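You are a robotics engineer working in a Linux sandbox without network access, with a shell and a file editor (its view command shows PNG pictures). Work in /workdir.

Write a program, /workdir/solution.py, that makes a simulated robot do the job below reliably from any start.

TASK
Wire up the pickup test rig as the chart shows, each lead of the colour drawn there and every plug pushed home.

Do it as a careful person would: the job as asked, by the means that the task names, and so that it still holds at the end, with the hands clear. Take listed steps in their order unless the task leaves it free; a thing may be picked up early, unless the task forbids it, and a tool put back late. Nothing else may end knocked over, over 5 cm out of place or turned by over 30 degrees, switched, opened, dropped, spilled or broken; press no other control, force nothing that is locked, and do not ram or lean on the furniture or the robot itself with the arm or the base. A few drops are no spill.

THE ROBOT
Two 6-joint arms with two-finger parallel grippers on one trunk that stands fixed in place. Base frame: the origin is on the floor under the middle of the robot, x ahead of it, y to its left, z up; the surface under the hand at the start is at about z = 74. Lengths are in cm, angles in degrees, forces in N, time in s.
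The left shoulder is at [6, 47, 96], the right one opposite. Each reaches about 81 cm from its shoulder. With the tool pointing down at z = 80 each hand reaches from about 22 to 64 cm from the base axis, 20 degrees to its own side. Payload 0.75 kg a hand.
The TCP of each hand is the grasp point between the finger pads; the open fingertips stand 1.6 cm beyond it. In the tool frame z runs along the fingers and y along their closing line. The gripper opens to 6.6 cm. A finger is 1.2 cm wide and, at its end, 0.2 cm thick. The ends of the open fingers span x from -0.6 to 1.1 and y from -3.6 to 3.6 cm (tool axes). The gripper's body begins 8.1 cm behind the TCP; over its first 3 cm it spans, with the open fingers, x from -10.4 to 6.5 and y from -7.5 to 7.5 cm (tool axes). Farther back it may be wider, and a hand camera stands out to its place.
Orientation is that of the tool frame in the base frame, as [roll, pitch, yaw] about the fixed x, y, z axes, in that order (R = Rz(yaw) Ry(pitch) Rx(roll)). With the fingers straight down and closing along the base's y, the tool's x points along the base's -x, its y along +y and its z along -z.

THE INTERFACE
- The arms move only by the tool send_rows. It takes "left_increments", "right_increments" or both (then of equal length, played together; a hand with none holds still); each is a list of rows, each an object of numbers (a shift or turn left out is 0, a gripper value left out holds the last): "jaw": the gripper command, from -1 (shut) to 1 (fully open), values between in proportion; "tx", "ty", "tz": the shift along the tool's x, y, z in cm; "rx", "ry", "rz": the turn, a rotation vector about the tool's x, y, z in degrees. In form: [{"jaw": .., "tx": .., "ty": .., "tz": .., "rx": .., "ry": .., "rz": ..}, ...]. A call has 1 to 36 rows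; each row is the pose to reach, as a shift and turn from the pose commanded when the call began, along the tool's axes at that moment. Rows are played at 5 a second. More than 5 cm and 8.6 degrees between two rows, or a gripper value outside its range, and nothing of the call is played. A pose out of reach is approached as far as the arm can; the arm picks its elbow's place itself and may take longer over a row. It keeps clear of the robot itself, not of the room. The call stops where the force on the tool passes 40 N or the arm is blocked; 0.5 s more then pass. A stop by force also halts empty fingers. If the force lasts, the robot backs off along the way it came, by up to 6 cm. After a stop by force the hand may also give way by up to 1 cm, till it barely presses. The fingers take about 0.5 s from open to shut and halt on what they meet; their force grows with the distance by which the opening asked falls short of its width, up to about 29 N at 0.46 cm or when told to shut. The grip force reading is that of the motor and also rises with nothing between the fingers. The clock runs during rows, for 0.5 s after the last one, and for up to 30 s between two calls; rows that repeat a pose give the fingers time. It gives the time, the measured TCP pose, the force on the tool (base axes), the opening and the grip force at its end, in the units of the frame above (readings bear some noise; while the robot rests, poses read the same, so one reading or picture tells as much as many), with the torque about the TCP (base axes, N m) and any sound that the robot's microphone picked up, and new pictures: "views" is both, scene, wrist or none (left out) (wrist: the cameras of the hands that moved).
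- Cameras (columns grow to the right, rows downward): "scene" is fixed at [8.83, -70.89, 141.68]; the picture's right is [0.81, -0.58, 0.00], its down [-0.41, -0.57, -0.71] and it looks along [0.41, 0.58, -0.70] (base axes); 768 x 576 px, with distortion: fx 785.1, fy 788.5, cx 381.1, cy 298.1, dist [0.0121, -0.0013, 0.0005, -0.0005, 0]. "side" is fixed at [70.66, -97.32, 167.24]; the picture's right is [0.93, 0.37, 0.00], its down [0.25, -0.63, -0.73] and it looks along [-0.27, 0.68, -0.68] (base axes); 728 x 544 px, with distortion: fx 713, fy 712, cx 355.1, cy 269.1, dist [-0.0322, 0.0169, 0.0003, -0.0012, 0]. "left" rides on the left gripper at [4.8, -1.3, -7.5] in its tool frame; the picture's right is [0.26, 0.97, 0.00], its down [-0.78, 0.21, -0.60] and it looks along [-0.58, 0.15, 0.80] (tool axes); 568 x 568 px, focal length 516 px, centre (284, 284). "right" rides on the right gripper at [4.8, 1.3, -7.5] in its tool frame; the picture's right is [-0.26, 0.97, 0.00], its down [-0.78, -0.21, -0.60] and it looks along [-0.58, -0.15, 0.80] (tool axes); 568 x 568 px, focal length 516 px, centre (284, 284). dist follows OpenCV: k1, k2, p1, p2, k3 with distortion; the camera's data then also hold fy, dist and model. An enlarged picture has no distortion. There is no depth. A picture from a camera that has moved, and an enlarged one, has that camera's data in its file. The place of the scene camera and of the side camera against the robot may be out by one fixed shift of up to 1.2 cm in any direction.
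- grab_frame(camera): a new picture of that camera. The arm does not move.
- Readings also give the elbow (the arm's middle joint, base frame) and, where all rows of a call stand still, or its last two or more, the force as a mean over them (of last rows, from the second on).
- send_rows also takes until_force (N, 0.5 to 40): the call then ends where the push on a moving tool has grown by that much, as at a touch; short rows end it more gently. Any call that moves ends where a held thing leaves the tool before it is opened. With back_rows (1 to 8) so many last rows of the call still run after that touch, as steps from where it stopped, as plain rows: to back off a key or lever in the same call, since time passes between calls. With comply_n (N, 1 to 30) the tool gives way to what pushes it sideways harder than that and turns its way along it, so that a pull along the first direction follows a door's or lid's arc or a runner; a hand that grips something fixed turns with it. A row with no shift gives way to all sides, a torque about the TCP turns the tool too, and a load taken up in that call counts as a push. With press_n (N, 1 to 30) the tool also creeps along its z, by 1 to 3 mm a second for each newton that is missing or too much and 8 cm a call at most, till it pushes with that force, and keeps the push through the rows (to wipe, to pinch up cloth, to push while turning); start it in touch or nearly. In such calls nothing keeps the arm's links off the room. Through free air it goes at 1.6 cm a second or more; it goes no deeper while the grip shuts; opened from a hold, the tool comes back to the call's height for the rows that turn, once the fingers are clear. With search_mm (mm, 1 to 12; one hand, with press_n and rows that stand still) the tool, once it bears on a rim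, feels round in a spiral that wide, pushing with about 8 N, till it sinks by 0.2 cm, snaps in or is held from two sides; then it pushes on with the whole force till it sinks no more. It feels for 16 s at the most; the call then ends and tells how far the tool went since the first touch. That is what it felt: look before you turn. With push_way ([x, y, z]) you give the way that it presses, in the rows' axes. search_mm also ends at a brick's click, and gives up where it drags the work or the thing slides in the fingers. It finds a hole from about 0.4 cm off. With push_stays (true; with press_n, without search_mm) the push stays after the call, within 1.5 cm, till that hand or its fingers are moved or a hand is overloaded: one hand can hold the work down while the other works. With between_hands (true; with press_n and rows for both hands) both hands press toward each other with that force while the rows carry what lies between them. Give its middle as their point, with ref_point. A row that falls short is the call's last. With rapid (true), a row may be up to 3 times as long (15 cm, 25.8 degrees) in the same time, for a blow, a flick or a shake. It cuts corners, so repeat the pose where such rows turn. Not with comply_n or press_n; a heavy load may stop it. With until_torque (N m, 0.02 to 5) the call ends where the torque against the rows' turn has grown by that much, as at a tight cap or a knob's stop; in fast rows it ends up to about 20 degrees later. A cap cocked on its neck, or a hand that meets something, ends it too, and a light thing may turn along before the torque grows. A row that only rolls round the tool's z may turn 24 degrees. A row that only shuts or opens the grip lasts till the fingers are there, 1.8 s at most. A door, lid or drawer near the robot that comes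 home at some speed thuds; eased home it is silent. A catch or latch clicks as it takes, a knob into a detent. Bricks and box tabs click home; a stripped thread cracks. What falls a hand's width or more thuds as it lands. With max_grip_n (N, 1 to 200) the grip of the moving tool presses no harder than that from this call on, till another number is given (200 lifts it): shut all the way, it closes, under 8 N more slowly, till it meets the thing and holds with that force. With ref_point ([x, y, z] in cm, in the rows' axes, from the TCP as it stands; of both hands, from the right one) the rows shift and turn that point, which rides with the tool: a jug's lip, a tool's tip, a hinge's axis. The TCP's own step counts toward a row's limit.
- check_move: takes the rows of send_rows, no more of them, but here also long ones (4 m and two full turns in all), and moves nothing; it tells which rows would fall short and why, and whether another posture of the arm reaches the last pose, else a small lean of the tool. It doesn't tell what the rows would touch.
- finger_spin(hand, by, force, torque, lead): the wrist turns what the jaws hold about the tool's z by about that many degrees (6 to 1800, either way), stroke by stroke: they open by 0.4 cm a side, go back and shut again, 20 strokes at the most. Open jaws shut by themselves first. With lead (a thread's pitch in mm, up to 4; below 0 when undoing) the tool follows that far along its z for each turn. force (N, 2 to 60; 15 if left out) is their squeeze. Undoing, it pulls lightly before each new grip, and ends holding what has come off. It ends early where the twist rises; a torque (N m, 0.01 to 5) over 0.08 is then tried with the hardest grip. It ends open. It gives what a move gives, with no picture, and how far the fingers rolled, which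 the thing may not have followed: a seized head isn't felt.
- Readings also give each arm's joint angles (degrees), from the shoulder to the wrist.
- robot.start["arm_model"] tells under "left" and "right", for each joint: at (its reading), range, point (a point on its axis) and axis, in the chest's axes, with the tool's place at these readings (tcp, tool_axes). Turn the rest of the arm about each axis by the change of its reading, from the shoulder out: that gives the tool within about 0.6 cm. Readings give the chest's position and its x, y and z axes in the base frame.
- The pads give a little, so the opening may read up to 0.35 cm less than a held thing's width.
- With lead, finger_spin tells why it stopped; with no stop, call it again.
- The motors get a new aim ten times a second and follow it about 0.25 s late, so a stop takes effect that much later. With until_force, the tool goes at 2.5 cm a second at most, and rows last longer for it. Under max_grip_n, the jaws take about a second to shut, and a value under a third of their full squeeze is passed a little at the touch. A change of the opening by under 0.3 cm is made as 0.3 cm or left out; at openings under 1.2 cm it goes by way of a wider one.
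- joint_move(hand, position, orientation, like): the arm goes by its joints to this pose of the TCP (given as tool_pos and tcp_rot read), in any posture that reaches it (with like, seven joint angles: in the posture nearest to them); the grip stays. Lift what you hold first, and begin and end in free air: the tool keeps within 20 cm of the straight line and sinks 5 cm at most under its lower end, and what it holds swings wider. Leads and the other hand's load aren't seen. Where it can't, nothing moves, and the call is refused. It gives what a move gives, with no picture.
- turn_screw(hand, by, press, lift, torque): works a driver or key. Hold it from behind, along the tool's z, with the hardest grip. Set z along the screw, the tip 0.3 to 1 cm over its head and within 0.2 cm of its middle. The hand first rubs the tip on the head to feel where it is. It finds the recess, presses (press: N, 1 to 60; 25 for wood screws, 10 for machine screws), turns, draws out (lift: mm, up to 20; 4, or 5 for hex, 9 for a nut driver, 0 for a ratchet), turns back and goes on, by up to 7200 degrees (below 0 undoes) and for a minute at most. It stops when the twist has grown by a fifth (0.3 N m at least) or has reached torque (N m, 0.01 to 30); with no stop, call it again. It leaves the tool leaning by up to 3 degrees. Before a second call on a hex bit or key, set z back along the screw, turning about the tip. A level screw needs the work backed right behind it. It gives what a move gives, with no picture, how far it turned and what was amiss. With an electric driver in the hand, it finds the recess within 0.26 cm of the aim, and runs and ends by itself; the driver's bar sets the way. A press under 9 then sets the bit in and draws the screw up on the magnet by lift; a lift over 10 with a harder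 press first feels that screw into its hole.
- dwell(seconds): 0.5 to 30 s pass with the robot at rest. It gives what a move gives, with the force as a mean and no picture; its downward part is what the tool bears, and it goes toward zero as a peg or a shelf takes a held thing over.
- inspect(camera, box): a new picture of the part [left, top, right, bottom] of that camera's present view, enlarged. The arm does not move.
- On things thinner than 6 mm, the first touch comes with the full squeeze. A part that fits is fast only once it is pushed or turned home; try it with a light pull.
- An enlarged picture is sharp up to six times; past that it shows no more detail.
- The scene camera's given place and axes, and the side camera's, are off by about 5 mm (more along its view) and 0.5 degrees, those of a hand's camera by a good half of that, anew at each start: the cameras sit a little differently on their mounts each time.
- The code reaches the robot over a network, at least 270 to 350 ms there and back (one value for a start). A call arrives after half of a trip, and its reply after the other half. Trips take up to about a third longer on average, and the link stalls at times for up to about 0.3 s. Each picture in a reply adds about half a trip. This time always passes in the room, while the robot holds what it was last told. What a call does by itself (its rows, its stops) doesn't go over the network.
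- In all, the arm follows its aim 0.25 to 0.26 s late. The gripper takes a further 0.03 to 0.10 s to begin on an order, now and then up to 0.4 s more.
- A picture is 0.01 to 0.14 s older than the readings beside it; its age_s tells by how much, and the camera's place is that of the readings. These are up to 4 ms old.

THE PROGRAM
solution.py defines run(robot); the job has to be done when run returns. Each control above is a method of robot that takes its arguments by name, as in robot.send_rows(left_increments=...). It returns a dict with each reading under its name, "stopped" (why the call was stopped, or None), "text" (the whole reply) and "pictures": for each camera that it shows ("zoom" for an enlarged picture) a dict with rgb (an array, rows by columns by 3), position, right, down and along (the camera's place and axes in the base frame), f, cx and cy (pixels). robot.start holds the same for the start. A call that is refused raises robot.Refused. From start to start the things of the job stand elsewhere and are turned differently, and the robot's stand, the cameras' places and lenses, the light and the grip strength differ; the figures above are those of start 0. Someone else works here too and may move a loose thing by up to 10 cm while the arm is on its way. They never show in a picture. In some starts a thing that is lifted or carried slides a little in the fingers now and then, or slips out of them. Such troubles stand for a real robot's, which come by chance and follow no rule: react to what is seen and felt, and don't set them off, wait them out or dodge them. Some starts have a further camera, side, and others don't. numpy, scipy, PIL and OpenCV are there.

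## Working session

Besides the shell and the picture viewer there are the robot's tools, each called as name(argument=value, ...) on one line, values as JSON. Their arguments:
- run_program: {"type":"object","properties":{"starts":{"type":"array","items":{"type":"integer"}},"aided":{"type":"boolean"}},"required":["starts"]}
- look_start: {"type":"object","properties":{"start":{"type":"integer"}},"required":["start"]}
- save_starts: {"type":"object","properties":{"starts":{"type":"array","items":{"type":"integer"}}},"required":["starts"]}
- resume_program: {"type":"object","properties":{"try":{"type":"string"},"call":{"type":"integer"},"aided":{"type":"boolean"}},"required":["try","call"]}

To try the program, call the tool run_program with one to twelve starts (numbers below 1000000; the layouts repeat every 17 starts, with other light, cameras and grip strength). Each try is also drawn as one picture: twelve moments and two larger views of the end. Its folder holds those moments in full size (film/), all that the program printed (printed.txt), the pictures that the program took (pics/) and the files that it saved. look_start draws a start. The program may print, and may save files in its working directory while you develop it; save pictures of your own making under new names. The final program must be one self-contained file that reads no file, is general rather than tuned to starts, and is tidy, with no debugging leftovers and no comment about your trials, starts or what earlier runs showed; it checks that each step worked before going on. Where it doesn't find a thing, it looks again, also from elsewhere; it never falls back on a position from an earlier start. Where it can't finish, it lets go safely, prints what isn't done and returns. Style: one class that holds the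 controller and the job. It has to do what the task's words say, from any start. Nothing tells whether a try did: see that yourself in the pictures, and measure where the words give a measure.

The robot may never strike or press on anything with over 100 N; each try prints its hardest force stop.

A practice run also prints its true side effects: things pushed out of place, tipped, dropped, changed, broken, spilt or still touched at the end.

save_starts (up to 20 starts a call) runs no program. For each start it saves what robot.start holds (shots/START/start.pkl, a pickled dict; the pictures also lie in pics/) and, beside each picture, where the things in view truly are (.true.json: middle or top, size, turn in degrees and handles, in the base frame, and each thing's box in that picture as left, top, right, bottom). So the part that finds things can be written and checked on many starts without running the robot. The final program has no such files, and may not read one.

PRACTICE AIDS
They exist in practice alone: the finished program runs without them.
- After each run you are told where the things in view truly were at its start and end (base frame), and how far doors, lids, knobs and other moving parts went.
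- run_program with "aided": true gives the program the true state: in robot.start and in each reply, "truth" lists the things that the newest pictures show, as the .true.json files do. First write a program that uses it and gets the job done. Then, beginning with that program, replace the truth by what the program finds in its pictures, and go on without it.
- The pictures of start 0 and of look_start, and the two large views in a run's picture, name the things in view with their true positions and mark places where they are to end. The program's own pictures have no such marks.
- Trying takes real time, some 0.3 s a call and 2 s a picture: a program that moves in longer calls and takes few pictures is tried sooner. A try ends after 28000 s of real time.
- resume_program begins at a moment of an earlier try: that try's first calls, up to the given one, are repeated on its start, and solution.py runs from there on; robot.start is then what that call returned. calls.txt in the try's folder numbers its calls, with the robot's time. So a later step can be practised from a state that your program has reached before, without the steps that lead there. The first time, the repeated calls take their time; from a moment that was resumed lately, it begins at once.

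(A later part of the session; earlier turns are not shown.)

```bash
cd /workdir; sed -n 1150,1701p solution.py
```

```text
            if plugs and spread + more > 3:
                plugs = self.plugs_in_air(hand, plugs[0].middle, 3, ceiling)
            if plugs:
                return plugs[0]
        raise RuntimeError('no plug hangs there')

    def carrying(self, hand):
        """The orientation in which a hand carries its end of the lead."""
        arm = self.arms[hand]
        return lean(FACING[hand], min(tilt_of(arm.plug.axis), 95) if arm.grasp == 'plug' else CORD_TILT)

    def aloft(self, hand):
        """Where a hand holds its plug so that the other one hangs free above the rig."""
        return np.array([self.rig[0] - 7, 5 * SIDE[hand], 121 if self.arms[hand].grasp == 'plug' else 113])

    def dangle(self, hand):
        """A hand lifts the lead by one end till it hangs free. Gives the plug that the other hand sees at the lower
        end."""
        arm, top = self.arms[hand], self.aloft(hand)
        p = self.at(hand, arm.plug.middle)
        via = [(*p[:2], max(p[2], 100)), (min(p[0], self.rig[0] + 6), p[1], max(p[2], top[2] - 4))]
        self.lead.carried = True
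        self.goto(hand, self.carrying(hand), top, arm.plug.middle, via)
        self.check(hand)
        return self.hanging_plug(OTHER[hand], np.array([top[0] + 4, 3.5 * SIDE[hand], 100]), 6, top[2] - 4)

    def side_for(self, hand, p, point, axis, frame):
        """The azimuth to come from to p, with the orientation that frame gives for it. A plug that hangs aslant is
        to point to one side."""
        azimuths = FACING[hand] + np.arange(-50, 91, 10) * SIDE[hand]
        for azimuth in sorted(azimuths, key=lambda a: max(abs(axis @ heading(a)), .2) + abs(a - FACING[hand]) / 300):
            if all(self.solve(hand, frame(azimuth), p - heading(azimuth) * back, point) is not None for back in (0, 7)):
                return azimuth
        return FACING[hand]

    def pinch(self, plug, p, azimuth, width=OPEN):
        """The helper comes from this side and pinches the cord at p, above the plug."""
        helper, R = self.lead.helper, lean(azimuth, CORD_TILT)
        self.goto(helper, R, p - heading(azimuth) * 6, PINCH, width=width)
        self.goto(helper, R, p, PINCH, pace=2)
        self.settle(helper, p, PINCH, .3)
        self.shut(helper, 'cord', plug)

    def hand_cord(self):
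        """The worker lifts the lead by one end, and the helper pinches the cord above the other plug, where it runs
        steeply upward."""
        helper, plug = self.lead.helper, self.dangle(self.lead.worker)
        cord = follow_cord(plug.views, self.lead.colour, plug)[2:]
        p, back = cord[1 + np.minimum(np.diff(cord[:, 2]), 1).argmax()], -heading(FACING[helper])
        self.pinch(plug, p, self.side_for(helper, p, PINCH, plug.axis, partial(lean, tilt=CORD_TILT)))
        self.goto(helper, self.carrying(helper), p + back * 7 + UP * 8, PINCH, [p + back * 6], hold=2)
        self.check(helper)

    def meeting(self, first, second):
        """Where the second plug changes hands: on that side of the first socket from which the way to the second
        twists the cord least."""
        return self.socket(first) + (-7 if inward(first, second) else 8, 0, 13)

    def hand_back(self, first, second):
        """The worker, which has the second plug askew, holds it up for the helper to pinch its cord, and lets go."""
        worker, helper, held = self.lead.worker, self.lead.helper, self.arms[self.lead.worker].plug
        p = self.within_reach(helper, lean(FACING[helper], CORD_TILT), self.meeting(first, second) + UP * 6, PINCH)
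        p = p - UP * 6 - heading(FACING[helper])
        frames = [lean(FACING[worker] - SIDE[worker] * more, np.clip(tilt_of(held.axis), TILT, 80)) for more in (20, 0)]
        R = next((R for R in frames if self.solve(worker, R, p, held.middle, reach=59) is not None), frames[-1])
        self.goto(worker, R, p, held.middle, [self.at(worker, held.middle) * LEVEL + UP * p[2]])
        self.check(worker)
        plug = SimpleNamespace(middle=self.at(worker, held.middle), axis=self.tool(worker)[:3, :3] @ held.axis)
        cord = follow_cord(self.side_views(helper, p + UP * 4.5, 3), self.lead.colour, plug, 50)
        self.pinch(plug, cord[2:4].mean(0), FACING[helper], 3.6)
        self.check(helper)
        self.let_go(worker)

    def gets_at(self, hand, R, p):
        """Whether a hand can grasp at p without touching the other one."""
        ours = moved(pose(R, p - R @ AIR_GRASP), np.r_[HAND, finger_points(3.6)])
        theirs = moved(self.tool(OTHER[hand]), np.r_[HAND, finger_points(.2)])
        return self.solve(hand, R, p, AIR_GRASP, reach=59.5) is not None and cdist(ours, theirs).min() > .7

    def take(self, plug, azimuth, slant=0, higher=.2):
        """The worker takes a hanging plug, with the hand rolled aside by at least this slant. The opening tells how it
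        went: the fingers fell short, went too deep, or met the body's corners and have to come from another side."""
        hand = self.lead.worker
        arm, aim = self.arms[hand], plug.middle - plug.axis * higher
        ways = [way for way in azimuth + np.arange(-30, 21, 5) * SIDE[hand]
                if self.gets_at(hand, taking(plug.axis, way, slant), aim)]
        if not ways:
            raise RuntimeError('the plug hangs where it cannot be taken')
        widths = dict.fromkeys((ways[0], ways[-1], ways[len(ways) // 2]), 0)
        for _ in range(6):
            ways = [way for way in widths if self.gets_at(hand, taking(plug.axis, way, slant), aim)]
            if not ways:
                break
            way = min(ways, key=widths.get)
            R = taking(plug.axis, way, slant)
            self.grip(hand, 3.6)
            self.goto(hand, R, aim - heading(way) * 3.7, AIR_GRASP)
            self.goto(hand, R, aim, AIR_GRASP, pace=1.5)
            self.settle(hand, aim, AIR_GRASP, .15, 3)
            self.shut(hand, 'plug', plug)
            if arm.width <= LEAST_WIDTH:
                deeper = heading(way) * depth_missing(arm.width)
                aim, plug.middle = aim + deeper, plug.middle + deeper
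                continue
            widths[way] = arm.width
            if arm.width < max(1.145, min(map(widths.get, ways)) + .025):
                break
        self.check(hand)

    def seat(self):
        """With a light grip the worker slides its fingers a little along the plug, against the cord that the helper
        holds. That lets the plug roll onto its flats, where it neither slips nor turns. Gives how far it slid."""
        hand, arm = self.lead.worker, self.arms[self.lead.worker]
        start, axis, before = self.at(hand), self.tool(hand)[:3, :3] @ arm.plug.axis, self.look(hand)
        enough = .4 + .3 * ramp(arm.width, 1.1, 1.16)
        try:
            self.grip(hand, 0, max_grip_n=1)
            for more in np.arange(.5, 2.2, .2):
                self.bear(hand, self.place(hand, arm.q, start + axis * more, GRASP))
                slip = plug_slip(before, self.look(hand), arm.plug)
                if slip > enough:
                    break
        finally:
            self.grip(hand, 0, max_grip_n=200)
        arm.plug.middle = arm.plug.middle - arm.plug.axis * slip
        self.check(hand)
        return slip

    def take_first(self):
        """The helper lifts the lead by one end, and the worker takes the plug at the other, rolled so that the top
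        of its hand passes the cord. Hanging so long, the plug gives way a little to the fingers."""
        worker, helper = self.lead.worker, self.lead.helper
        self.make_way(helper, np.r_[self.rig[0], 0, TOP])
        plug = self.dangle(helper)
        azimuth = self.side_for(worker, plug.middle, GRASP, plug.axis, partial(taking, plug.axis, slant=18))
        plug.middle = plug.middle + heading(azimuth) * .2
        self.take(plug, azimuth, 18)

    def take_second(self, first, second):
        """The worker takes the plug that hangs right below the helper's fingers, and the helper lets go. The helper
        points a little toward the first socket, which keeps the cord out of the worker's way."""
        worker, helper, arm = self.lead.worker, self.lead.helper, self.arms[self.lead.helper]
        place = self.meeting(first, second)
        azimuths = FACING[helper] - SIDE[helper] * np.arange(0 if inward(first, second) else 40, -1, -10)
        for _ in range(2):
            frames = [upright(arm.plug.axis, azimuth) for azimuth in azimuths]
            R = next((R for R in frames if self.solve(helper, R, place, arm.plug.middle) is not None), frames[-1])
            p = self.within_reach(helper, R, place, arm.plug.middle)
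            self.goto(helper, R, p, arm.plug.middle)
            self.check(helper)
            plug = self.hanging_plug(worker, p, 3, p[2] + 9)
            if slant_of(plug.axis) < 18:
                break
            tool = self.tool(helper)
            arm.plug = SimpleNamespace(middle=moved(inverse(tool), plug.middle), axis=plug.axis @ tool[:3, :3])
        self.lead.allowance = self.arms[worker].short
        plug.middle = plug.middle + heading(FACING[worker]) * self.lead.allowance
        for _ in range(3):
            self.take(plug, FACING[worker], higher=.85)
            if self.seat() < 1.2 and self.arms[worker].width > LEAST_WIDTH:
                break
            plug.middle = plug.middle + heading(FACING[worker]) * depth_missing(self.arms[worker].width)
        self.let_go(helper)

    def let_down(self, giver):
        """One hand lets go of its end of the lead, near where that will hang from the other."""
        places = {OTHER[giver]: self.aloft(OTHER[giver]) - UP * 3, giver: self.aloft(giver) * LEVEL + UP * 102}
        paths = {}
        with suppress(RuntimeError):
            for hand, p in places.items():
                point = self.arms[hand].plug.middle
                via = [self.at(hand, point) + (0, 4 * SIDE[hand], 5)]
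                paths[hand] = self.path(hand, self.carrying(hand), p, point, via)
            self.travel(paths, pace=2.5)
        self.let_go(giver)

    # ------------------------------------------------------------ plugging in

    def approaches(self, hand, name):
        """The azimuths to come from, and how good each is: clear of plugs and the robot, with the wrist bent."""
        socket, scores = self.socket(name), {}
        others = np.reshape([self.socket(other) - socket for other in self.holes if other != name], (-1, 3))
        for azimuth in azimuth_of(socket - SHOULDER[hand]) + np.arange(-60, 61, 5):
            R = lean(azimuth, TILT)
            qs = [self.solve(hand, R, socket + UP * z, near=NEUTRAL, reach=59.6) for z in (BODY, 8)]
            if all(q is not None for q in qs):
                back, aside = -others @ heading(azimuth), abs(others @ heading(azimuth + 90))
                room = (aside - np.minimum(2.2 + back / 4, 4.4))[abs(back - 7) < 9].min(initial=2)
                free = min(self.clearance(moved(self.tool(hand, qs[0]), HAND)), 1) + min(platform_gap(hand, qs[0]), 2.5)
                bend = min(30, *(abs(q[4]) for q in qs))
                scores[azimuth] = 10 * room + 6 * free + bend / 3 - abs(azimuth - FACING[hand]) / 15
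        return scores

    def approach(self, hand, name):
        scores = self.approaches(hand, name)
        if not scores:
            raise RuntimeError(f'the {hand} hand does not reach {name}')
        return max(scores, key=scores.get)

    def standing(self, hand, socket, azimuth):
        """The tool's orientation in which its plug stands upright in the socket, or as nearly so as the arm reaches."""
        plug = self.arms[hand].plug
        frames = [upright(plug.axis, azimuth) @ turn(ACROSS * -back) for back in range(7)]
        return next((R for R in frames if self.solve(hand, R, socket + UP * BODY, plug.middle, reach=59.6) is not None),
                    frames[0])

    def find_tip(self, hand, socket, azimuth):
        """Lowers the plug toward the socket and sees how it sits in the fingers. Gives its tip in the tool frame,
        and the last view."""
        arm, colour = self.arms[hand], self.lead.colour
        for _ in range(3):
            before, R = arm.plug, self.standing(hand, socket, azimuth)
            tip = before.middle + before.axis * (BODY + PIN[colour])
            views = [self.look(hand, self.goto(hand, R, socket + UP * z, tip, pace=2.5, hold=2, views='wrist'))
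                     for z in (4.8, 3.1, 1.6)]
            self.check(hand)
            plug = held_plug(views[::-1], colour, before)
            if -18 < tilt_of(plug.axis) - TILT < 13:
                arm.plug = SimpleNamespace(middle=plug.middle, axis=unit(plug.axis * [1, 0, 1]))
                if abs(tilt_of(plug.axis) - tilt_of(before.axis)) < 7:
                    return plug.middle + plug.axis * (BODY + PIN[colour]), views[-1]
            self.shift(hand, UP * 9)
        arm.plug, arm.askew = plug, True
        raise RuntimeError('the plug has turned in the fingers')

    def stroke(self, hand, p, tip, wrist, touch=True):
        """Goes up and comes down on p with the wrist still. The three big joints slide all the way, so that their
        friction is known and the tip lands where it should. Gives where it got to."""
        arm = self.arms[hand]
        q = self.place(hand, np.r_[arm.q[:3], wrist.q], p, tip)
        above = self.place(hand, q, p + UP * 1.2, tip)
        run_up = above - DOWNWARD * [.9, 2.4, 2.2, 0, 0, 0]
        path = [above + (above - q) * .7, run_up, run_up, *np.linspace(run_up, above, 4)[1:],
                *np.linspace(above, q, 4)[1:]]
        if touch:
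            path += list(np.linspace(q, self.place(hand, q, p - UP * .35, tip) + strain(hand, q, tip, -4 * UP), 5)[1:])
        path = path + np.r_[(sag(hand, q) + arm.bias + DOWNWARD * FRICTION)[:3], wrist.command - wrist.q]
        self.steer(hand, [(arm.command + path[0] + (above - q) * .7) / 2, *path])
        arm.way[:3] = DOWNWARD[:3]
        if not touch:
            arm.bias[:3] += (q - arm.q)[:3].clip(-1, 1)
        return self.at(hand, tip)

    def find_hole(self, hand, socket, tip, azimuth, before):
        """Sets the tip down beside the hole, sees the way from there, and feels for the hole. Gives the hole, or None
        if it is not found or the plug has slid since the view before."""
        arm, R = self.arms[hand], self.standing(hand, socket, azimuth)
        along = unit(R @ (tip - arm.mounts[0][:3, 3]) * LEVEL)
        across = np.cross(UP, along)
        aim = socket + across * .9 * SIDE[hand] + UP * .15
        self.goto(hand, R, aim + UP * 1.8, tip, pace=2)
        wrist = SimpleNamespace(q=arm.q[3:], command=arm.command[3:])
        for _ in range(2):
            if length(self.stroke(hand, aim + UP, tip, wrist, False) - aim - UP) < .4:
                break
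        for _ in range(3):
            p = self.stroke(hand, aim, tip, wrist)
            if p[2] > aim[2] - .4:
                break
            aim[2] = p[2] + .1
        view = self.look(hand)
        seen_tip = moved(view.tool, tip)
        hole, drift = p + hit(view, hole_pixel(view, socket), seen_tip[2]) - seen_tip, (aim - p) * LEVEL * .7
        if self.home & set(self.lead.sockets):  # a plug that touches early sits farther out in the fingers than seen
            arm.short = np.clip(self.lead.allowance + 2 * (hole[2] - socket[2]) + .1, 0, .7)
        if abs(hole[2] - socket[2]) > .8 or plug_slip(before, view, arm.plug) > .06:
            return None
        cells = grid((0, 0, 0), (.8, .5, 0), .04)
        odds = (1 + (cells[:, 0] / .2) ** 2 + (cells[:, 1] / .1) ** 2) ** -2.5
        cells = hole + cells @ [along, across, UP]
        near = np.exp(-.5 * (length(cells[:, None] - cells) / .12) ** 2)
        for k in range(4):
            aim = cells[(near @ odds).argmax()]
            p = self.stroke(hand, aim + drift, tip, wrist)
            if .07 < hole[2] - p[2] < .22:
                self.press(hand, p, tip, self.tool(hand)[:3, :3], -5 * UP)
            self.check(hand)
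            slip = plug_slip(view, self.look(hand), arm.plug)
            if hole[2] - self.at(hand, tip)[2] - slip >= .2:
                return np.r_[self.at(hand, tip)[:2], hole[2] - slip]
            if slip > .06:
                break
            odds *= 1 - .85 * np.exp(-(length((cells - p) * LEVEL) / .11) ** 4)
            drift = drift + (aim - p) * LEVEL * max(.3, 1 / (k + 2))
        return None

    def press(self, hand, hole, point, R, force, **options):
        """Pushes with this force over the hole, with a slow to and fro that gets the joints past their friction."""
        q = self.solve(hand, R, np.r_[hole[:2], self.at(hand, point)[2]], point, reach=59.98, gap=-2)
        if q is None or abs(q - self.arms[hand].q).max() > 30:
            return None
        rest = q + sag(hand, q) + self.arms[hand].bias + strain(hand, q, point, force)
        swing = (DOWNWARD * FRICTION + strain(hand, q, point, 4 * R[:, 2])) * -np.sign(force[2])
        return self.steer(hand, [rest + swing * k for k in (-.5, -1, -1, -.3, .3, .6, .8, 1)], **options)

    def push(self, hand, hole, tip, R, force, rock, roll, **options):
        """Pushes the plug down, with the hand turned about its tip. A long pin leans less than a short one."""
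        rock = min(rock / PIN[self.lead.colour], 66 - slant_of(R[:, 2]))
        R = turn(np.cross(R[:, 1], UP) * roll * SIDE[hand] - R[:, 1] * rock) @ R
        return self.press(hand, hole, tip, R, -force * UP, **options)

    def push_home(self, hand, hole, tip, R):
        """Goes through the pushes till the plug snaps in, or the hand has slid too deep or off the hole."""
        with suppress(RuntimeError):
            for push in HOME_PUSHES:
                self.push(hand, hole, tip, R, *push)
                if self.snapped:
                    self.push(hand, hole, tip, R, *push)
                off = self.at(hand, tip) - hole
                if self.snapped or -off[2] > PIN[self.lead.colour] + .15 or length(off * LEVEL) > .7:
                    break
        self.ease(hand)

    def draw_out(self, hand, point, R, height):
        """Pulls, harder and harder, till a point of the tool has risen to this height."""
        start = self.at(hand, point)
        for force in PULLS:
            self.press(hand, start, point, R, UP * force)
            if self.at(hand, point)[2] > height:
                self.ease(hand)
                self.shift(hand, UP * 3)
                return self.check(hand)
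        self.ease(hand)
        raise RuntimeError('the plug is stuck')

    def push_by_sleeve(self, hand, hole, R):
        """Takes the plug by its sleeve, so that the fingertips bear on the end of its body, and pushes."""
        height, self.arms[hand].grasp = 2 * BODY + .95, None
        for _ in range(3):
            self.grip(hand, 2)
            self.goto(hand, R, hole + UP * (height + .5), CORNER, pace=1.5)
            self.settle(hand, hole + UP * height, CORNER, .1)
            width = self.grip(hand, 0)
            if .4 < width < .8:
                tip = CORNER - R[2] * (2 * BODY + PIN[self.lead.colour] - .3)
                self.push(hand, hole, tip, R, *FIRST_PUSHES[0])
                return self.push_home(hand, hole, tip, R)
            height += .45 if width > .8 else -.35 if width > .3 else -.55

    def begin(self, hand, hole, tip, R):
        """Pushes lightly. Tells whether the pin went into the hole, rather than the plug through the fingers."""
        before = self.look(hand)
        for push in FIRST_PUSHES:
            after = self.look(hand, self.push(hand, hole, tip, R, *push, views='wrist'))
            slip = plug_slip(before, after, self.arms[hand].plug)
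            if slip > .15 and not self.snapped:
                break
            if self.snapped or hole[2] - self.at(hand, tip)[2] > PIN[self.lead.colour] - .8:
                return True
        return False

    def enter(self, hand, name, azimuth):
        """Gets the pin well into the socket's hole. Gives the plug's tip and the tool's orientation. What the hole
        is off along the camera's line of sight is an error of the tip, which the camera can't tell."""
        socket = self.socket(name)
        for _ in range(4):
            tip, view = self.find_tip(hand, socket, azimuth)
            hole = self.find_hole(hand, socket, tip, azimuth, view)
            if hole is None:
                self.shift(hand, UP * 3)
                continue
            R, sight = self.tool(hand)[:3, :3], unit(tip - view.mount[:3, 3])
            error = sight * ((hole - socket) @ R @ sight)
            self.holes[name], tip = hole - R @ error, tip - error
            if self.begin(hand, self.holes[name], tip, R):
                return tip, R
            self.draw_out(hand, tip, R, self.holes[name][2] + .2)
            del self.holes[name]
        self.arms[hand].askew = True
        raise RuntimeError(f'the plug does not go into {name}')

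    def carry(self, hand, socket, azimuth):
        """A hand takes its plug to above the socket, while the other keeps its end of the lead out of the way."""
        arm, other = self.arms[hand], OTHER[hand]
        helped, R = bool(self.arms[other].grasp), self.standing(hand, socket, azimuth)
        paths = {hand: self.path(hand, R, socket + UP * 7, via=[socket + UP * (24 if helped else 12)])}
        if helped:
            R = self.carrying(other)
            p = self.within_reach(other, R, socket + heading(-105 * SIDE[hand]) * 9 + UP * 19, PINCH)
            paths[other] = self.path(other, R, p, PINCH, [p + UP * 10])
        arm.askew = helped
        self.travel(paths)
        if length(self.at(hand) - socket - UP * 7) > 2:
            raise RuntimeError('the cord is caught')
        arm.askew = False
        if helped:
            self.check(other)

    def plug_in(self, hand, name):
        """A hand puts its plug into this socket and pushes it home."""
        socket, azimuth = self.socket(name), self.approach(hand, name)
        self.carry(hand, socket, azimuth)
        self.snapped = False
        tip, R = self.enter(hand, name, azimuth)
        self.push_home(hand, self.holes[name], tip, R)
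        R, back = lean(azimuth, TILT), -heading(azimuth)
        for _ in range(2):
            if not self.snapped:
                self.push_by_sleeve(hand, self.holes[name], R)
        if not self.snapped:
            raise RuntimeError(f'the plug does not snap into {name}')
        self.home.add(name)
        self.arms[hand].grasp = None
        self.grip(hand, 2.2)
        self.shift(hand, UP * 4 + back * 4, pace=2)
        self.goto(hand, R, socket + UP * 13 + back * 10)
        if self.arms[OTHER[hand]].grasp != 'cord':
            self.shift(hand, UP * 15 + back * 2)

    def unplug(self, name):
        """The worker draws the plug out of this socket again, and keeps it."""
        lead, hand, hole = self.lead, self.lead.worker, self.holes[name]
        azimuth, middle = self.approach(hand, name), hole + UP * (BODY if name in self.home else BODY + .5)
        R, back, aim = lean(azimuth, TILT), -heading(azimuth), middle + UP * .15
        if self.solve(hand, R, aim + (UP + back) * 3) is None:
            back = UP
        self.withdraw(hand)
        if all(socket in self.holes for socket in lead.sockets):
            self.withdraw(OTHER[hand])
        self.goto(hand, R, aim + (UP + back) * 3, via=[aim + UP * 26 + back * 3], near=NEUTRAL, turned_at=.6, width=3)
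        self.goto(hand, R, aim, pace=1.5)
        self.settle(hand, aim, GRASP, .1)
        self.home.discard(name)
        self.shut(hand, 'plug', SimpleNamespace(middle=middle, axis=-UP))
        lead.carried = True
        if self.arms[hand].width > .8:
            self.draw_out(hand, GRASP, R, aim[2] + PIN[lead.colour])
        del self.holes[name]
        self.check(hand)

    # ------------------------------------------------------------ the job

    def next_step(self):
        """Does what has to come next, by what the sockets and the hands hold. A helper that holds a plug well puts
        it in itself. A lead whose second plug has got away is taken out again by its first one."""
        lead = self.lead
        worker, helper = self.arms[lead.worker], self.arms[lead.helper]
        taken = [name for name in lead.sockets if name in self.holes]
        free = [name for name in lead.sockets if name not in taken]
        proud = [name for name in taken if name not in self.home]
        if self.popped:
            self.put_down()
            self.check_rig()
            raise RuntimeError('a plug has been pulled out')
        if proud or (taken and not worker.grasp and not helper.grasp):
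            self.unplug((proud or taken)[0])
        elif taken and not worker.grasp and helper.grasp == 'cord':
            self.take_second(*taken, *free)
        elif taken:
            hand = lead.worker if worker.grasp else lead.helper
            if not self.arms[hand].askew:
                self.plug_in(hand, *free)
            elif hand == lead.worker:
                self.hand_back(*taken, *free)
            else:
                self.withdraw(hand)
        elif not worker.grasp and not helper.grasp:
            self.fetch()
        elif not worker.grasp:
            self.take_first()
        elif not helper.grasp:
            self.hand_cord()
        elif helper.grasp == 'plug' and (helper.askew or not self.approaches(lead.helper, free[1])):
            self.let_down(lead.helper)
        elif worker.askew:
            self.let_down(lead.worker)
        else:
            self.plug_in(lead.worker, free[0])

    def regroup(self):
        """After a step went wrong: finds out what the hands still hold, and gets the empty ones out of the way."""
        for hand, arm in self.arms.items():
            with suppress(RuntimeError, self.robot.Refused):
                self.check(hand)
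            if not arm.grasp:
                with suppress(RuntimeError, self.robot.Refused):
                    self.withdraw(hand)

    def lay(self, hand):
        """Lays the lead that hangs from this hand out beside the rig, where one has been taken away."""
        x, y, z = self.lanes.get(hand, self.rig[0]), self.rig[1], self.at(hand)[2]
        R, far, near = lean(FACING[hand], 30), y + 36 * SIDE[hand], y + 24 * SIDE[hand]
        low = self.within_reach(hand, R, np.array([x, near, TABLE + 3]))
        self.goto(hand, R, low, via=[(x, far, z), (x, far, TABLE + 22)], turned_at=.5)

    def put_down(self):
        """Lets go of the lead close above the table, or above the rig if one end of it is in a socket."""
        lead = self.lead
        loose, lead.carried = not any(name in self.holes for name in lead.sockets), False
        with suppress(RuntimeError, self.robot.Refused):
            if loose and all(arm.grasp for arm in self.arms.values()):
                self.let_down(lead.worker)
        for hand, arm in self.arms.items():
            with suppress(RuntimeError, self.robot.Refused):
                if arm.grasp and loose:
                    self.lay(hand)
                elif arm.grasp:
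                    self.shift(hand, UP * (TOP + 8 - self.at(hand)[2]))
            with suppress(RuntimeError, self.robot.Refused):
                self.withdraw(hand)

    def wire(self, colour, first, second, side):
        """Puts in one lead. The worker does the plugging; it is the hand on the lead's side if that reaches."""
        worker = side if self.approaches(side, first) and self.approaches(side, second) else OTHER[side]
        self.lead = SimpleNamespace(colour=colour, sockets=(first, second), side=side, worker=worker,
                                    helper=OTHER[worker], carried=False, tried=[], allowance=0)
        troubles = []
        while not self.home >= {first, second}:
            try:
                self.next_step()
            except (RuntimeError, self.robot.Refused) as trouble:
                print(f'{colour} lead: {trouble}')
                troubles.append(str(trouble)[:40])
                self.regroup()
                if len(troubles) == 12:
                    return self.put_down()
                if troubles.count(troubles[-1]) % 3 == 0:
                    self.put_down()

    def check_rig(self):
        """Looks for sockets that have lost their plug."""
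        self.popped, sightings = False, dict.fromkeys(self.holes, 0)
        for view in self.views_of_rig():
            spots = empty_sockets(view, self.rig)
            places = hit(view, spots[spots[:, 2] > 2.5, :2], TOP)
            for name in sightings:
                sightings[name] += (length(places - self.socket(name)) < .5).any()
        self.holes = {name: hole for name, hole in self.holes.items() if sightings[name] < 2}
        self.home &= set(self.holes)

    def work(self):
        try:
            self.prepare()
            for _ in range(3):
                for colour, first, second, side in CHART:
                    if not self.home >= {first, second}:
                        self.wire(colour, first, second, side)
                self.check_rig()
                if self.home == set(SOCKETS):
                    break
        except (RuntimeError, self.robot.Refused) as trouble:
            print(f'stopped: {trouble}')
        for hand in SIDE:
            with suppress(RuntimeError, self.robot.Refused):
                self.withdraw(hand)
        for name in SOCKETS:
            if name not in self.home:
                print(f'not done: {name} has no plug pushed home')


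def run(robot):
    Wiring(robot).work()
```

run_program(starts=[200,201,202,203,204,205,206,207,208,209,210,211])

```text
start 200: the program ran to its end; ended at 1879 s after 700 calls; force stops 0; side effects: none; picture: runs/058_start200/film.png
truly, at the start (base frame, cm): blue lead middle [62.6, 37.2, 74.3]; blue plug middle [62.2, 27.6, 74.6], turned 121.0 degrees; blue plug middle [58.3, 28.7, 74.6], turned 32.0 degrees; yellow lead middle [52.2, 34.5, 74.3]; yellow plug middle [54.4, 25.2, 74.6], turned 116.0 degrees; yellow plug middle [50.4, 25.1, 74.6], turned 124.0 degrees; red lead middle [40.9, 39.1, 74.3]; red plug middle [45.7, 31.2, 74.6], turned 152.0 degrees; red plug middle [41.9, 29.8, 74.6], turned 59.0 degrees; black lead middle [34.1, 37.4, 74.3]; black plug middle [34.6, 27.8, 74.6], turned 133.0 degrees; black plug middle [30.7, 28.5, 74.6], turned 128.0 degrees; green lead middle [55.0, -31.0, 74.3]; green plug middle [56.6, -21.6, 74.6], turned 50.0 degrees; green plug middle [52.6, -21.8, 74.6], turned 138.0 degrees; black lead middle [47.7, -30.0, 74.3]
truly, at the end (base frame, cm): blue lead middle [52.6, 8.1, 86.8]; blue plug middle [46.1, 7.1, 79.3], turned 99.0 degrees; blue plug middle [56.7, 14.5, 79.3], turned 106.0 degrees; yellow lead middle [51.9, -0.2, 87.0]; yellow plug middle [46.1, 2.3, 79.3], turned 96.0 degrees; yellow plug middle [56.7, 3.5, 79.3], turned 104.0 degrees; red lead middle [40.8, 14.8, 87.8]; red plug middle [35.3, 16.9, 79.5], turned 108.0 degrees; red plug middle [46.1, 16.0, 79.5], turned 107.0 degrees; black lead middle [33.6, 10.0, 87.6]; black plug middle [35.3, 5.9, 79.3], turned 90.0 degrees; black plug middle [35.3, 12.1, 79.3], turned 104.0 degrees; green lead middle [52.1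, -2.7, 87.3]; green plug middle [46.1, -2.5, 79.3], turned 79.0 degrees; green plug middle [56.7, -7.5, 79.3], turned 70.0 degrees; black lead middle [33.9, -3.2, 87.5]

start 201: the program ran to its end; ended at 2494 s after 915 calls; force stops 0; side effects: none; picture: runs/058_start201/film.png
truly, at the start (base frame, cm): blue lead middle [59.1, 29.5, 74.3]; blue plug middle [58.8, 20.0, 74.6], turned 122.0 degrees; blue plug middle [54.9, 20.9, 74.6], turned 33.0 degrees; yellow lead middle [44.6, 33.9, 74.3]; yellow plug middle [46.7, 24.6, 74.6], turned 115.0 degrees; yellow plug middle [42.7, 24.5, 74.6], turned 124.0 degrees; red lead middle [34.6, 34.7, 74.4]; red plug middle [38.8, 26.0, 74.6], turned 26.0 degrees; red plug middle [34.9, 26.0, 74.6], turned 36.0 degrees; black lead middle [30.0, 34.4, 74.4]; black plug middle [31.3, 25.4, 74.6], turned -104.0 degrees; black plug middle [27.6, 24.8, 74.6], turned 153.0 degrees; green lead middle [51.4, -38.6, 74.3]; green plug middle [53.8, -29.4, 74.6], turned 46.0 degrees; green plug middle [49.8, -29.3, 74.6], turned 133.0 degrees; black lead middle [35.4, -33.2, 74.3]
truly, at the end (base frame, cm): blue lead middle [47.7, 3.1, 86.7]; blue plug middle [41.1, 2.1, 79.3], turned 98.0 degrees; blue plug middle [51.7, 9.5, 79.3], turned 108.0 degrees; yellow lead middle [46.8, -5.2, 87.0]; yellow plug middle [41.1, -2.7, 79.3], turned 93.0 degrees; yellow plug middle [51.7, -1.5, 79.3], turned 101.0 degrees; red lead middle [36.0, 9.4, 87.5]; red plug middle [30.3, 11.9, 79.5], turned -173.0 degrees; red plug middle [41.1, 11.0, 79.5], turned 102.0 degrees; black lead middle [28.1, 5.7, 86.8]; black plug middle [30.3, 0.9, 79.3], turned 86.0 degrees; black plug middle [30.3, 7.1, 79.3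], turned 89.0 degrees; green lead middle [46.9, -7.7, 87.3]; green plug middle [41.1, -7.5, 79.3], turned 85.0 degrees; green plug middle [51.7, -12.5, 79.3], turned 73.0 degrees; black lead middle [30.1, -9.4, 82.9]
black lead: the plug has turned in the fingers
black lead: the plug hangs where it cannot be taken
black lead: the plug has turned in the fingers
black lead: the plug hangs where it cannot be taken
black lead: the plug hangs where it cannot be taken

start 202: the program ran to its end; ended at 2296 s after 912 calls; force stops 0; side effects: none; picture: runs/058_start202/film.png
truly, at the start (base frame, cm): blue lead middle [63.3, 40.8, 74.3]; blue plug middle [68.6, 32.9, 74.6], turned 158.0 degrees; blue plug middle [64.9, 31.3, 74.6], turned 69.0 degrees; yellow lead middle [54.4, 41.6, 74.3]; yellow plug middle [57.0, 32.5, 74.6], turned 121.0 degrees; yellow plug middle [53.0, 32.2, 74.6], turned 128.0 degrees; red lead middle [47.6, 40.9, 74.3]; red plug middle [48.5, 31.7, 74.6], turned 133.0 degrees; red plug middle [44.6, 32.2, 74.6], turned 129.0 degrees; black lead middle [36.3, 42.6, 74.3]; black plug middle [37.7, 33.1, 74.6], turned 134.0 degrees; black plug middle [33.7, 33.4, 74.6], turned 116.0 degrees; green lead middle [61.4, -26.0, 74.3]; green plug middle [65.0, -17.2, 74.6], turned 38.0 degrees; green plug middle [61.0, -16.5, 74.6], turned 126.0 degrees; black lead middle [47.6, -22.5, 74.4]
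truly, at the end (base frame, cm): blue lead middle [57.2, 13.1, 86.8]; blue plug middle [51.1, 12.1, 79.3], turned 111.0 degrees; blue plug middle [61.7, 19.5, 79.3], turned 107.0 degrees; yellow lead middle [56.8, 4.8, 87.1]; yellow plug middle [51.1, 7.3, 79.3], turned 107.0 degrees; yellow plug middle [61.7, 8.5, 79.3], turned 107.0 degrees; red lead middle [45.7, 19.6, 87.7]; red plug middle [40.3, 21.9, 79.5], turned 107.0 degrees; red plug middle [51.1, 21.0, 79.5], turned 109.0 degrees; black lead middle [38.7, 14.8, 87.8]; black plug middle [40.3, 10.9, 79.3], turned 103.0 degrees; black plug middle [40.3, 17.1, 79.3], turned 107.0 degrees; green lead middle [57.0, 2.2, 87.4]; green plug middle [51.1, 2.5, 79.3], turned 79.0 degrees; green plug middle [61.7, -2.5, 79.3], turned 72.0 degrees; black lead middle [38.4, 1.4, 87.0]
green lead: stopped in row 4 (right hand): the held thing left the tool; the commanded pose is now the measured one
green lead: the plug does not go into selector bridge

start 203: the program ran to its end; ended at 1917 s after 735 calls; force stops 0; side effects: none; picture: runs/058_start203/film.png
truly, at the start (base frame, cm): blue lead middle [63.9, 37.6, 74.3]; blue plug middle [63.1, 28.1, 74.6], turned 119.0 degrees; blue plug middle [59.3, 29.2, 74.6], turned 30.0 degrees; yellow lead middle [52.7, 35.7, 74.3]; yellow plug middle [54.4, 26.3, 74.6], turned 113.0 degrees; yellow plug middle [50.4, 26.4, 74.6], turned 122.0 degrees; red lead middle [44.6, 35.5, 74.3]; red plug middle [46.1, 26.3, 74.6], turned 137.0 degrees; red plug middle [42.1, 26.5, 74.6], turned 133.0 degrees; black lead middle [31.0, 39.2, 74.3]; black plug middle [34.3, 30.2, 74.6], turned 147.0 degrees; black plug middle [30.3, 29.6, 74.6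], turned 128.0 degrees; green lead middle [51.8, -35.8, 75.3]; green plug middle [56.5, -27.6, 74.6], turned -178.0 degrees; green plug middle [53.1, -27.3, 74.7], turned 83.0 degrees; black lead middle [44.7, -29.3, 74.3]
truly, at the end (base frame, cm): blue lead middle [52.4, 8.3, 87.0]; blue plug middle [46.1, 7.1, 79.3], turned 104.0 degrees; blue plug middle [56.7, 14.5, 79.3], turned 111.0 degrees; yellow lead middle [51.8, 0.5, 87.5]; yellow plug middle [46.1, 2.3, 79.3], turned 101.0 degrees; yellow plug middle [56.7, 3.5, 79.3], turned 108.0 degrees; red lead middle [40.6, 15.2, 88.0]; red plug middle [35.3, 16.9, 79.5], turned 108.0 degrees; red plug middle [46.1, 16.0, 79.5], turned 111.0 degrees; black lead middle [33.4, 10.4, 87.3]; black plug middle [35.3, 5.9, 79.3], turned 95.0 degrees; black plug middle [35.3, 12.1, 79.3], turned 98.0 degrees; green lead middle [49.5, -3.9, 83.6]; green plug middle [56.7, -7.5, 79.3], turned -106.0 degrees; green plug middle [46.1, -2.5, 79.3], turned 83.0 degrees; black lead middle [33.6, -5.2, 85.0]

start 204: the program ran to its end; ended at 1811 s after 682 calls; force stops 0; side effects: none; picture: runs/058_start204/film.png
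truly, at the start (base frame, cm): blue lead middle [56.1, 25.7, 74.3]; blue plug middle [57.3, 16.3, 74.6], turned 131.0 degrees; blue plug middle [53.3, 16.6, 74.6], turned 42.0 degrees; yellow lead middle [49.8, 27.4, 74.3]; yellow plug middle [48.3, 18.0, 74.6], turned 95.0 degrees; yellow plug middle [44.5, 19.4, 74.6], turned 102.0 degrees; red lead middle [38.0, 26.2, 74.3]; red plug middle [38.4, 16.9, 74.6], turned 130.0 degrees; red plug middle [34.5, 17.6, 74.6], turned 126.0 degrees; black lead middle [24.3, 25.5, 74.3]; black plug middle [26.7, 16.2, 74.6], turned 141.0 degrees; black plug middle [22.7, 16.1, 74.6], turned 122.0 degrees; green lead middle [58.6, -40.0, 74.3]; green plug middle [54.9, -31.2, 74.6], turned 82.0 degrees; green plug middle [51.7, -33.5, 74.6], turned 170.0 degrees; black lead middle [44.2, -41.9, 74.3]
truly, at the end (base frame, cm): blue lead middle [47.7, -2.0, 86.6]; blue plug middle [41.1, -2.9, 79.3], turned 95.0 degrees; blue plug middle [51.7, 4.5, 79.3], turned 106.0 degrees; yellow lead middle [46.8, -10.2, 87.0]; yellow plug middle [41.1, -7.7, 79.3], turned 93.0 degrees; yellow plug middle [51.7, -6.5, 79.3], turned 106.0 degrees; red lead middle [35.7, 4.1, 87.5]; red plug middle [30.3, 6.9, 79.5], turned 91.0 degrees; red plug middle [41.1, 6.0, 79.5], turned 101.0 degrees; black lead middle [28.1, 0.7, 86.9]; black plug middle [30.3, -4.1, 79.3], turned 86.0 degrees; black plug middle [30.3, 2.1, 79.3], turned 89.0 degrees; green lead middle [47.0, -12.6, 87.4]; green plug middle [41.1, -12.5, 79.3], turned 75.0 degrees; green plug middle [51.7, -17.5, 79.3], turned 69.0 degrees; black lead middle [28.8, -13.2, 87.5]

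start 205: the program ran to its end; ended at 1802 s after 678 calls; force stops 0; side effects: none; picture: runs/058_start205/film.png
truly, at the start (base frame, cm): blue lead middle [57.3, 31.0, 74.3]; blue plug middle [56.3, 21.5, 74.6], turned 118.0 degrees; blue plug middle [52.5, 22.7, 74.6], turned 29.0 degrees; yellow lead middle [43.5, 31.1, 74.3]; yellow plug middle [47.7, 22.5, 74.6], turned 104.0 degrees; yellow plug middle [43.8, 21.6, 74.6], turned 75.0 degrees; red lead middle [40.1, 35.1, 74.4]; red plug middle [40.1, 26.0, 74.6], turned -171.0 degrees; red plug middle [36.0, 26.6, 74.6], turned 161.0 degrees; black lead middle [26.1, 33.8, 74.3]; black plug middle [27.6, 24.3, 74.6], turned 135.0 degrees; black plug middle [23.6, 24.5, 74.6], turned 117.0 degrees; green lead middle [52.3, -34.1, 74.3]; green plug middle [53.3, -24.6, 74.6], turned 54.0 degrees; green plug middle [49.3, -25.0, 74.6], turned 141.0 degrees; black lead middle [39.6, -37.0, 74.3]
truly, at the end (base frame, cm): blue lead middle [47.5, 3.1, 86.8]; blue plug middle [41.1, 2.1, 79.3], turned 93.0 degrees; blue plug middle [51.7, 9.5, 79.3], turned 105.0 degrees; yellow lead middle [46.7, -5.2, 87.0]; yellow plug middle [41.1, -2.7, 79.3], turned 90.0 degrees; yellow plug middle [51.7, -1.5, 79.3], turned 103.0 degrees; red lead middle [35.4, 9.7, 87.8]; red plug middle [30.3, 11.9, 79.5], turned 98.0 degrees; red plug middle [41.1, 11.0, 79.5], turned 104.0 degrees; black lead middle [28.0, 5.8, 86.7]; black plug middle [30.3, 0.9, 79.3], turned 88.0 degrees; black plug middle [30.3, 7.1, 79.3], turned 96.0 degrees; green lead middle [46.9, -7.7, 87.4]; green plug middle [41.1, -7.5, 79.3], turned 79.0 degrees; green plug middle [51.7, -12.5, 79.3], turned 74.0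 degrees; black lead middle [28.4, -8.5, 87.1]

start 206: the program ran to its end; ended at 1748 s after 671 calls; force stops 0; side effects: none; picture: runs/058_start206/film.png
truly, at the start (base frame, cm): blue lead middle [68.8, 31.9, 74.3]; blue plug middle [71.7, 22.8, 74.6], turned 141.0 degrees; blue plug middle [67.7, 22.4, 74.6], turned 52.0 degrees; yellow lead middle [55.7, 32.6, 74.3]; yellow plug middle [56.8, 22.6, 74.6], turned 35.0 degrees; yellow plug middle [52.3, 24.2, 74.6], turned 132.0 degrees; red lead middle [48.3, 30.3, 74.3]; red plug middle [49.7, 21.4, 74.6], turned 144.0 degrees; red plug middle [45.6, 21.1, 74.6], turned 31.0 degrees; black lead middle [34.4, 31.6, 74.3]; black plug middle [37.0, 22.3, 74.6], turned 142.0 degrees; black plug middle [33.0, 22.1, 74.6], turned 123.0 degrees; green lead middle [61.6, -37.1, 74.3]; green plug middle [62.3, -27.6, 74.6], turned 56.0 degrees; green plug middle [58.4, -28.2, 74.6], turned 144.0 degrees; black lead middle [50.8, -34.9, 74.3]
truly, at the end (base frame, cm): blue lead middle [57.5, 3.4, 87.0]; blue plug middle [51.1, 2.1, 79.3], turned 103.0 degrees; blue plug middle [61.7, 9.5, 79.3], turned 111.0 degrees; yellow lead middle [56.8, 0.6, 86.7]; yellow plug middle [61.7, -1.5, 79.3], turned -20.0 degrees; yellow plug middle [51.1, -2.7, 79.3], turned 107.0 degrees; red lead middle [45.6, 9.7, 87.8]; red plug middle [40.3, 11.9, 79.5], turned 97.0 degrees; red plug middle [51.1, 11.1, 79.5], turned 111.0 degrees; black lead middle [38.1, 5.4, 87.1]; black plug middle [40.3, 0.9, 79.3], turned 97.0 degrees; black plug middle [40.3, 7.1, 79.3], turned 97.0 degrees; green lead middle [57.2, -7.4, 87.1]; green plug middle [51.1, -7.5, 79.3], turned 71.0 degrees; green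 plug middle [61.7, -12.5, 79.3], turned 74.0 degrees; black lead middle [39.1, -8.0, 87.8]

start 207: the program ran to its end; ended at 1852 s after 720 calls; force stops 0; side effects: none; picture: runs/058_start207/film.png
truly, at the start (base frame, cm): blue lead middle [58.0, 44.0, 74.3]; blue plug middle [59.9, 34.7, 74.6], turned 135.0 degrees; blue plug middle [55.9, 34.7, 74.6], turned 46.0 degrees; yellow lead middle [50.4, 47.4, 74.3]; yellow plug middle [52.2, 38.1, 74.6], turned 112.0 degrees; yellow plug middle [48.2, 38.1, 74.6], turned 131.0 degrees; red lead middle [44.7, 44.2, 74.3]; red plug middle [44.2, 34.9, 74.6], turned 125.0 degrees; red plug middle [40.3, 36.0, 74.6], turned 121.0 degrees; black lead middle [35.3, 49.2, 74.3]; black plug middle [35.1, 39.7, 74.6], turned 125.0 degrees; black plug middle [31.2, 40.6, 74.6], turned 106.0 degrees; green lead middle [53.3, -20.3, 74.5]; green plug middle [58.6, -12.5, 74.6], turned -35.0 degrees; green plug middle [55.0, -10.9, 74.6], turned -30.0 degrees; black lead middle [52.5, -17.9, 74.4]
truly, at the end (base frame, cm): blue lead middle [52.3, 18.0, 86.6]; blue plug middle [46.1, 17.1, 79.3], turned 108.0 degrees; blue plug middle [56.7, 24.5, 79.3], turned 110.0 degrees; yellow lead middle [51.8, 9.8, 87.0]; yellow plug middle [46.1, 12.3, 79.3], turned 109.0 degrees; yellow plug middle [56.7, 13.5, 79.3], turned 110.0 degrees; red lead middle [40.6, 24.5, 87.8]; red plug middle [35.4, 26.9, 79.5], turned 109.0 degrees; red plug middle [46.1, 26.0, 79.5], turned 107.0 degrees; black lead middle [33.4, 21.7, 85.4]; black plug middle [35.3, 15.9, 79.3], turned 108.0 degrees; black plug middle [35.3, 22.1, 79.3], turned 20.0 degrees; green lead middle [52.1, 7.3, 87.3]; green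 plug middle [46.1, 7.5, 79.3], turned 85.0 degrees; green plug middle [56.7, 2.5, 79.3], turned 71.0 degrees; black lead middle [38.0, -0.2, 83.2]

start 208: the program ran to its end; ended at 1936 s after 760 calls; force stops 1, the hardest at 40 N; side effects: none; picture: runs/058_start208/film.png
truly, at the start (base frame, cm): blue lead middle [54.0, 39.6, 74.3]; blue plug middle [55.3, 30.2, 74.6], turned 132.0 degrees; blue plug middle [51.3, 30.5, 74.6], turned 43.0 degrees; yellow lead middle [44.7, 37.1, 74.3]; yellow plug middle [47.8, 28.1, 74.6], turned 121.0 degrees; yellow plug middle [43.8, 27.6, 74.6], turned 130.0 degrees; red lead middle [34.9, 34.1, 74.3]; red plug middle [38.1, 25.3, 74.6], turned 148.0 degrees; red plug middle [34.1, 24.8, 74.6], turned 143.0 degrees; black lead middle [24.2, 33.9, 74.3]; black plug middle [27.6, 24.9, 74.6], turned 147.0 degrees; black plug middle [23.6, 24.3, 74.6], turned 128.0 degrees; green lead middle [52.7, -28.3, 74.3]; green plug middle [52.7, -18.8, 74.6], turned 60.0 degrees; green plug middle [48.8, -19.6, 74.6], turned 147.0 degrees; black lead middle [46.7, -28.5, 74.3]
truly, at the end (base frame, cm): blue lead middle [47.5, 8.2, 86.9]; blue plug middle [41.1, 7.1, 79.3], turned 101.0 degrees; blue plug middle [51.7, 14.5, 79.3], turned 110.0 degrees; yellow lead middle [46.7, 1.3, 87.9]; yellow plug middle [41.1, 2.3, 79.3], turned 104.0 degrees; yellow plug middle [51.7, 3.5, 79.3], turned 112.0 degrees; red lead middle [35.8, 14.3, 87.7]; red plug middle [30.3, 16.8, 79.5], turned 102.0 degrees; red plug middle [41.1, 16.0, 79.5], turned 102.0 degrees; black lead middle [27.9, 10.9, 86.7]; black plug middle [30.3, 5.9, 79.3], turned 85.0 degrees; black plug middle [30.3, 12.1, 79.3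], turned 94.0 degrees; green lead middle [47.2, -2.4, 87.1]; green plug middle [41.1, -2.5, 79.3], turned 81.0 degrees; green plug middle [51.7, -7.5, 79.3], turned 70.0 degrees; black lead middle [28.0, -3.6, 86.9]

start 209: the program ran to its end; ended at 1889 s after 729 calls; force stops 0; side effects: none; picture: runs/058_start209/film.png
truly, at the start (base frame, cm): blue lead middle [66.2, 35.1, 74.3]; blue plug middle [66.1, 25.5, 74.6], turned 123.0 degrees; blue plug middle [62.2, 26.4, 74.6], turned 34.0 degrees; yellow lead middle [56.1, 29.5, 74.3]; yellow plug middle [58.6, 20.3, 74.6], turned 121.0 degrees; yellow plug middle [54.6, 20.1, 74.6], turned 128.0 degrees; red lead middle [50.2, 33.9, 74.3]; red plug middle [49.6, 24.7, 74.6], turned 124.0 degrees; red plug middle [45.7, 25.8, 74.6], turned 120.0 degrees; black lead middle [37.7, 34.6, 74.3]; black plug middle [41.4, 25.8, 74.6], turned 149.0 degrees; black plug middle [37.5, 25.1, 74.6], turned 130.0 degrees; green lead middle [60.8, -36.4, 74.3]; green plug middle [63.2, -27.1, 74.6], turned 45.0 degrees; green plug middle [59.2, -27.0, 74.6], turned 133.0 degrees; black lead middle [48.4, -33.6, 74.3]
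truly, at the end (base frame, cm): blue lead middle [57.7, 3.3, 86.9]; blue plug middle [51.1, 2.1, 79.3], turned 105.0 degrees; yellow lead middle [56.8, -5.1, 87.2]; yellow plug middle [51.1, -2.7, 79.3], turned 101.0 degrees; yellow plug middle [61.7, -1.5, 79.3], turned 122.0 degrees; red lead middle [45.7, 9.5, 87.7]; red plug middle [40.3, 11.9, 79.5], turned 103.0 degrees; red plug middle [51.1, 11.1, 79.5], turned 106.0 degrees; black lead middle [38.3, 5.3, 87.3]; black plug middle [40.3, 0.9, 79.3], turned 97.0 degrees; black plug middle [40.3, 7.1, 79.3], turned 100.0 degrees; green lead middle [57.0, -7.9, 87.4]; green plug middle [51.1, -7.5, 79.3], turned 77.0 degrees; green plug middle [61.7, -12.5, 79.3], turned 73.0 degrees; black lead middle [39.3, -8.0, 87.8]; black plug middle [40.3, -3.9, 79.3], turned 80.0 degrees

start 210: the program ran to its end; ended at 1860 s after 744 calls; force stops 0; side effects: none; picture: runs/058_start210/film.png
truly, at the start (base frame, cm): blue lead middle [56.2, 42.2, 74.4]; blue plug middle [61.8, 34.6, 74.6], turned 34.0 degrees; blue plug middle [58.4, 32.8, 74.6], turned -14.0 degrees; yellow lead middle [51.8, 41.4, 74.4]; yellow plug middle [53.5, 32.1, 74.6], turned 30.0 degrees; yellow plug middle [49.5, 32.2, 74.6], turned 164.0 degrees; red lead middle [46.2, 39.9, 74.3]; red plug middle [45.6, 30.5, 74.6], turned 141.0 degrees; red plug middle [41.8, 31.8, 74.6], turned 136.0 degrees; black lead middle [30.7, 41.4, 74.3]; black plug middle [33.1, 32.2, 74.6], turned 141.0 degrees; black plug middle [29.1, 32.0, 74.6], turned 122.0 degrees; green lead middle [63.9, -24.5, 74.3]; green plug middle [61.1, -15.4, 74.6], turned 77.0 degrees; green plug middle [57.6, -17.4, 74.6], turned 165.0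 degrees; black lead middle [51.1, -26.7, 74.3]
truly, at the end (base frame, cm): blue lead middle [52.5, 13.3, 87.0]; blue plug middle [46.1, 12.1, 79.3], turned 104.0 degrees; blue plug middle [56.7, 19.5, 79.3], turned 111.0 degrees; yellow lead middle [51.8, 4.9, 87.1]; yellow plug middle [46.1, 7.3, 79.3], turned 99.0 degrees; yellow plug middle [56.7, 8.5, 79.3], turned 106.0 degrees; red lead middle [40.6, 19.8, 87.9]; red plug middle [35.3, 21.9, 79.5], turned 108.0 degrees; red plug middle [46.1, 21.0, 79.5], turned 112.0 degrees; black lead middle [34.0, 15.0, 87.9]; black plug middle [35.3, 10.9, 79.3], turned 103.0 degrees; black plug middle [35.3, 17.1, 79.3], turned 108.0 degrees; green lead middle [51.9, 2.3, 87.3]; green plug middle [46.1, 2.5, 79.3], turned 81.0 degrees; green plug middle [56.7, -2.5, 79.3], turned 74.0 degrees; black lead middle [33.4, 1.4, 87.1]

start 211: the program ran to its end; ended at 2001 s after 780 calls; force stops 0; side effects: none; picture: runs/058_start211/film.png
truly, at the start (base frame, cm): blue lead middle [67.1, 43.4, 74.3]; blue plug middle [70.0, 34.3, 74.6], turned 142.0 degrees; blue plug middle [66.1, 33.9, 74.6], turned 53.0 degrees; yellow lead middle [54.4, 39.9, 74.3]; yellow plug middle [58.9, 31.5, 74.6], turned 150.0 degrees; yellow plug middle [55.0, 30.3, 74.6], turned 156.0 degrees; red lead middle [51.8, 42.2, 74.5]; red plug middle [50.7, 32.9, 74.6], turned -174.0 degrees; red plug middle [47.0, 34.4, 74.6], turned 159.0 degrees; black lead middle [35.5, 44.9, 74.3]; black plug middle [41.4, 37.4, 74.6], turned 164.0 degrees; black plug middle [37.8, 35.6, 74.6], turned 145.0 degrees; green lead middle [68.1, -22.8, 74.3]; green plug middle [67.9, -13.3, 74.6], turned 61.0 degrees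; green plug middle [64.1, -14.2, 74.6], turned 148.0 degrees; black lead middle [61.4, -23.9, 74.3]
truly, at the end (base frame, cm): blue lead middle [57.6, 12.9, 86.6]; blue plug middle [51.1, 12.1, 79.3], turned 107.0 degrees; blue plug middle [61.7, 19.5, 79.3], turned 109.0 degrees; yellow lead middle [56.9, 4.8, 87.0]; yellow plug middle [51.1, 7.3, 79.3], turned 103.0 degrees; yellow plug middle [61.7, 8.5, 79.3], turned 110.0 degrees; red lead middle [45.7, 19.2, 87.6]; red plug middle [40.3, 21.9, 79.5], turned 109.0 degrees; red plug middle [51.1, 21.0, 79.5], turned 109.0 degrees; black lead middle [39.2, 14.8, 88.0]; black plug middle [40.3, 10.9, 79.3], turned 99.0 degrees; black plug middle [40.3, 17.1, 79.3], turned 109.0 degrees; green lead middle [57.2, 2.5, 87.1]; green plug middle [51.1, 2.5, 79.3], turned 76.0 degrees; green plug middle [61.7, -2.5, 79.3], turned 65.0 degrees; black lead middle [45.6, -2.5, 87.8]
```

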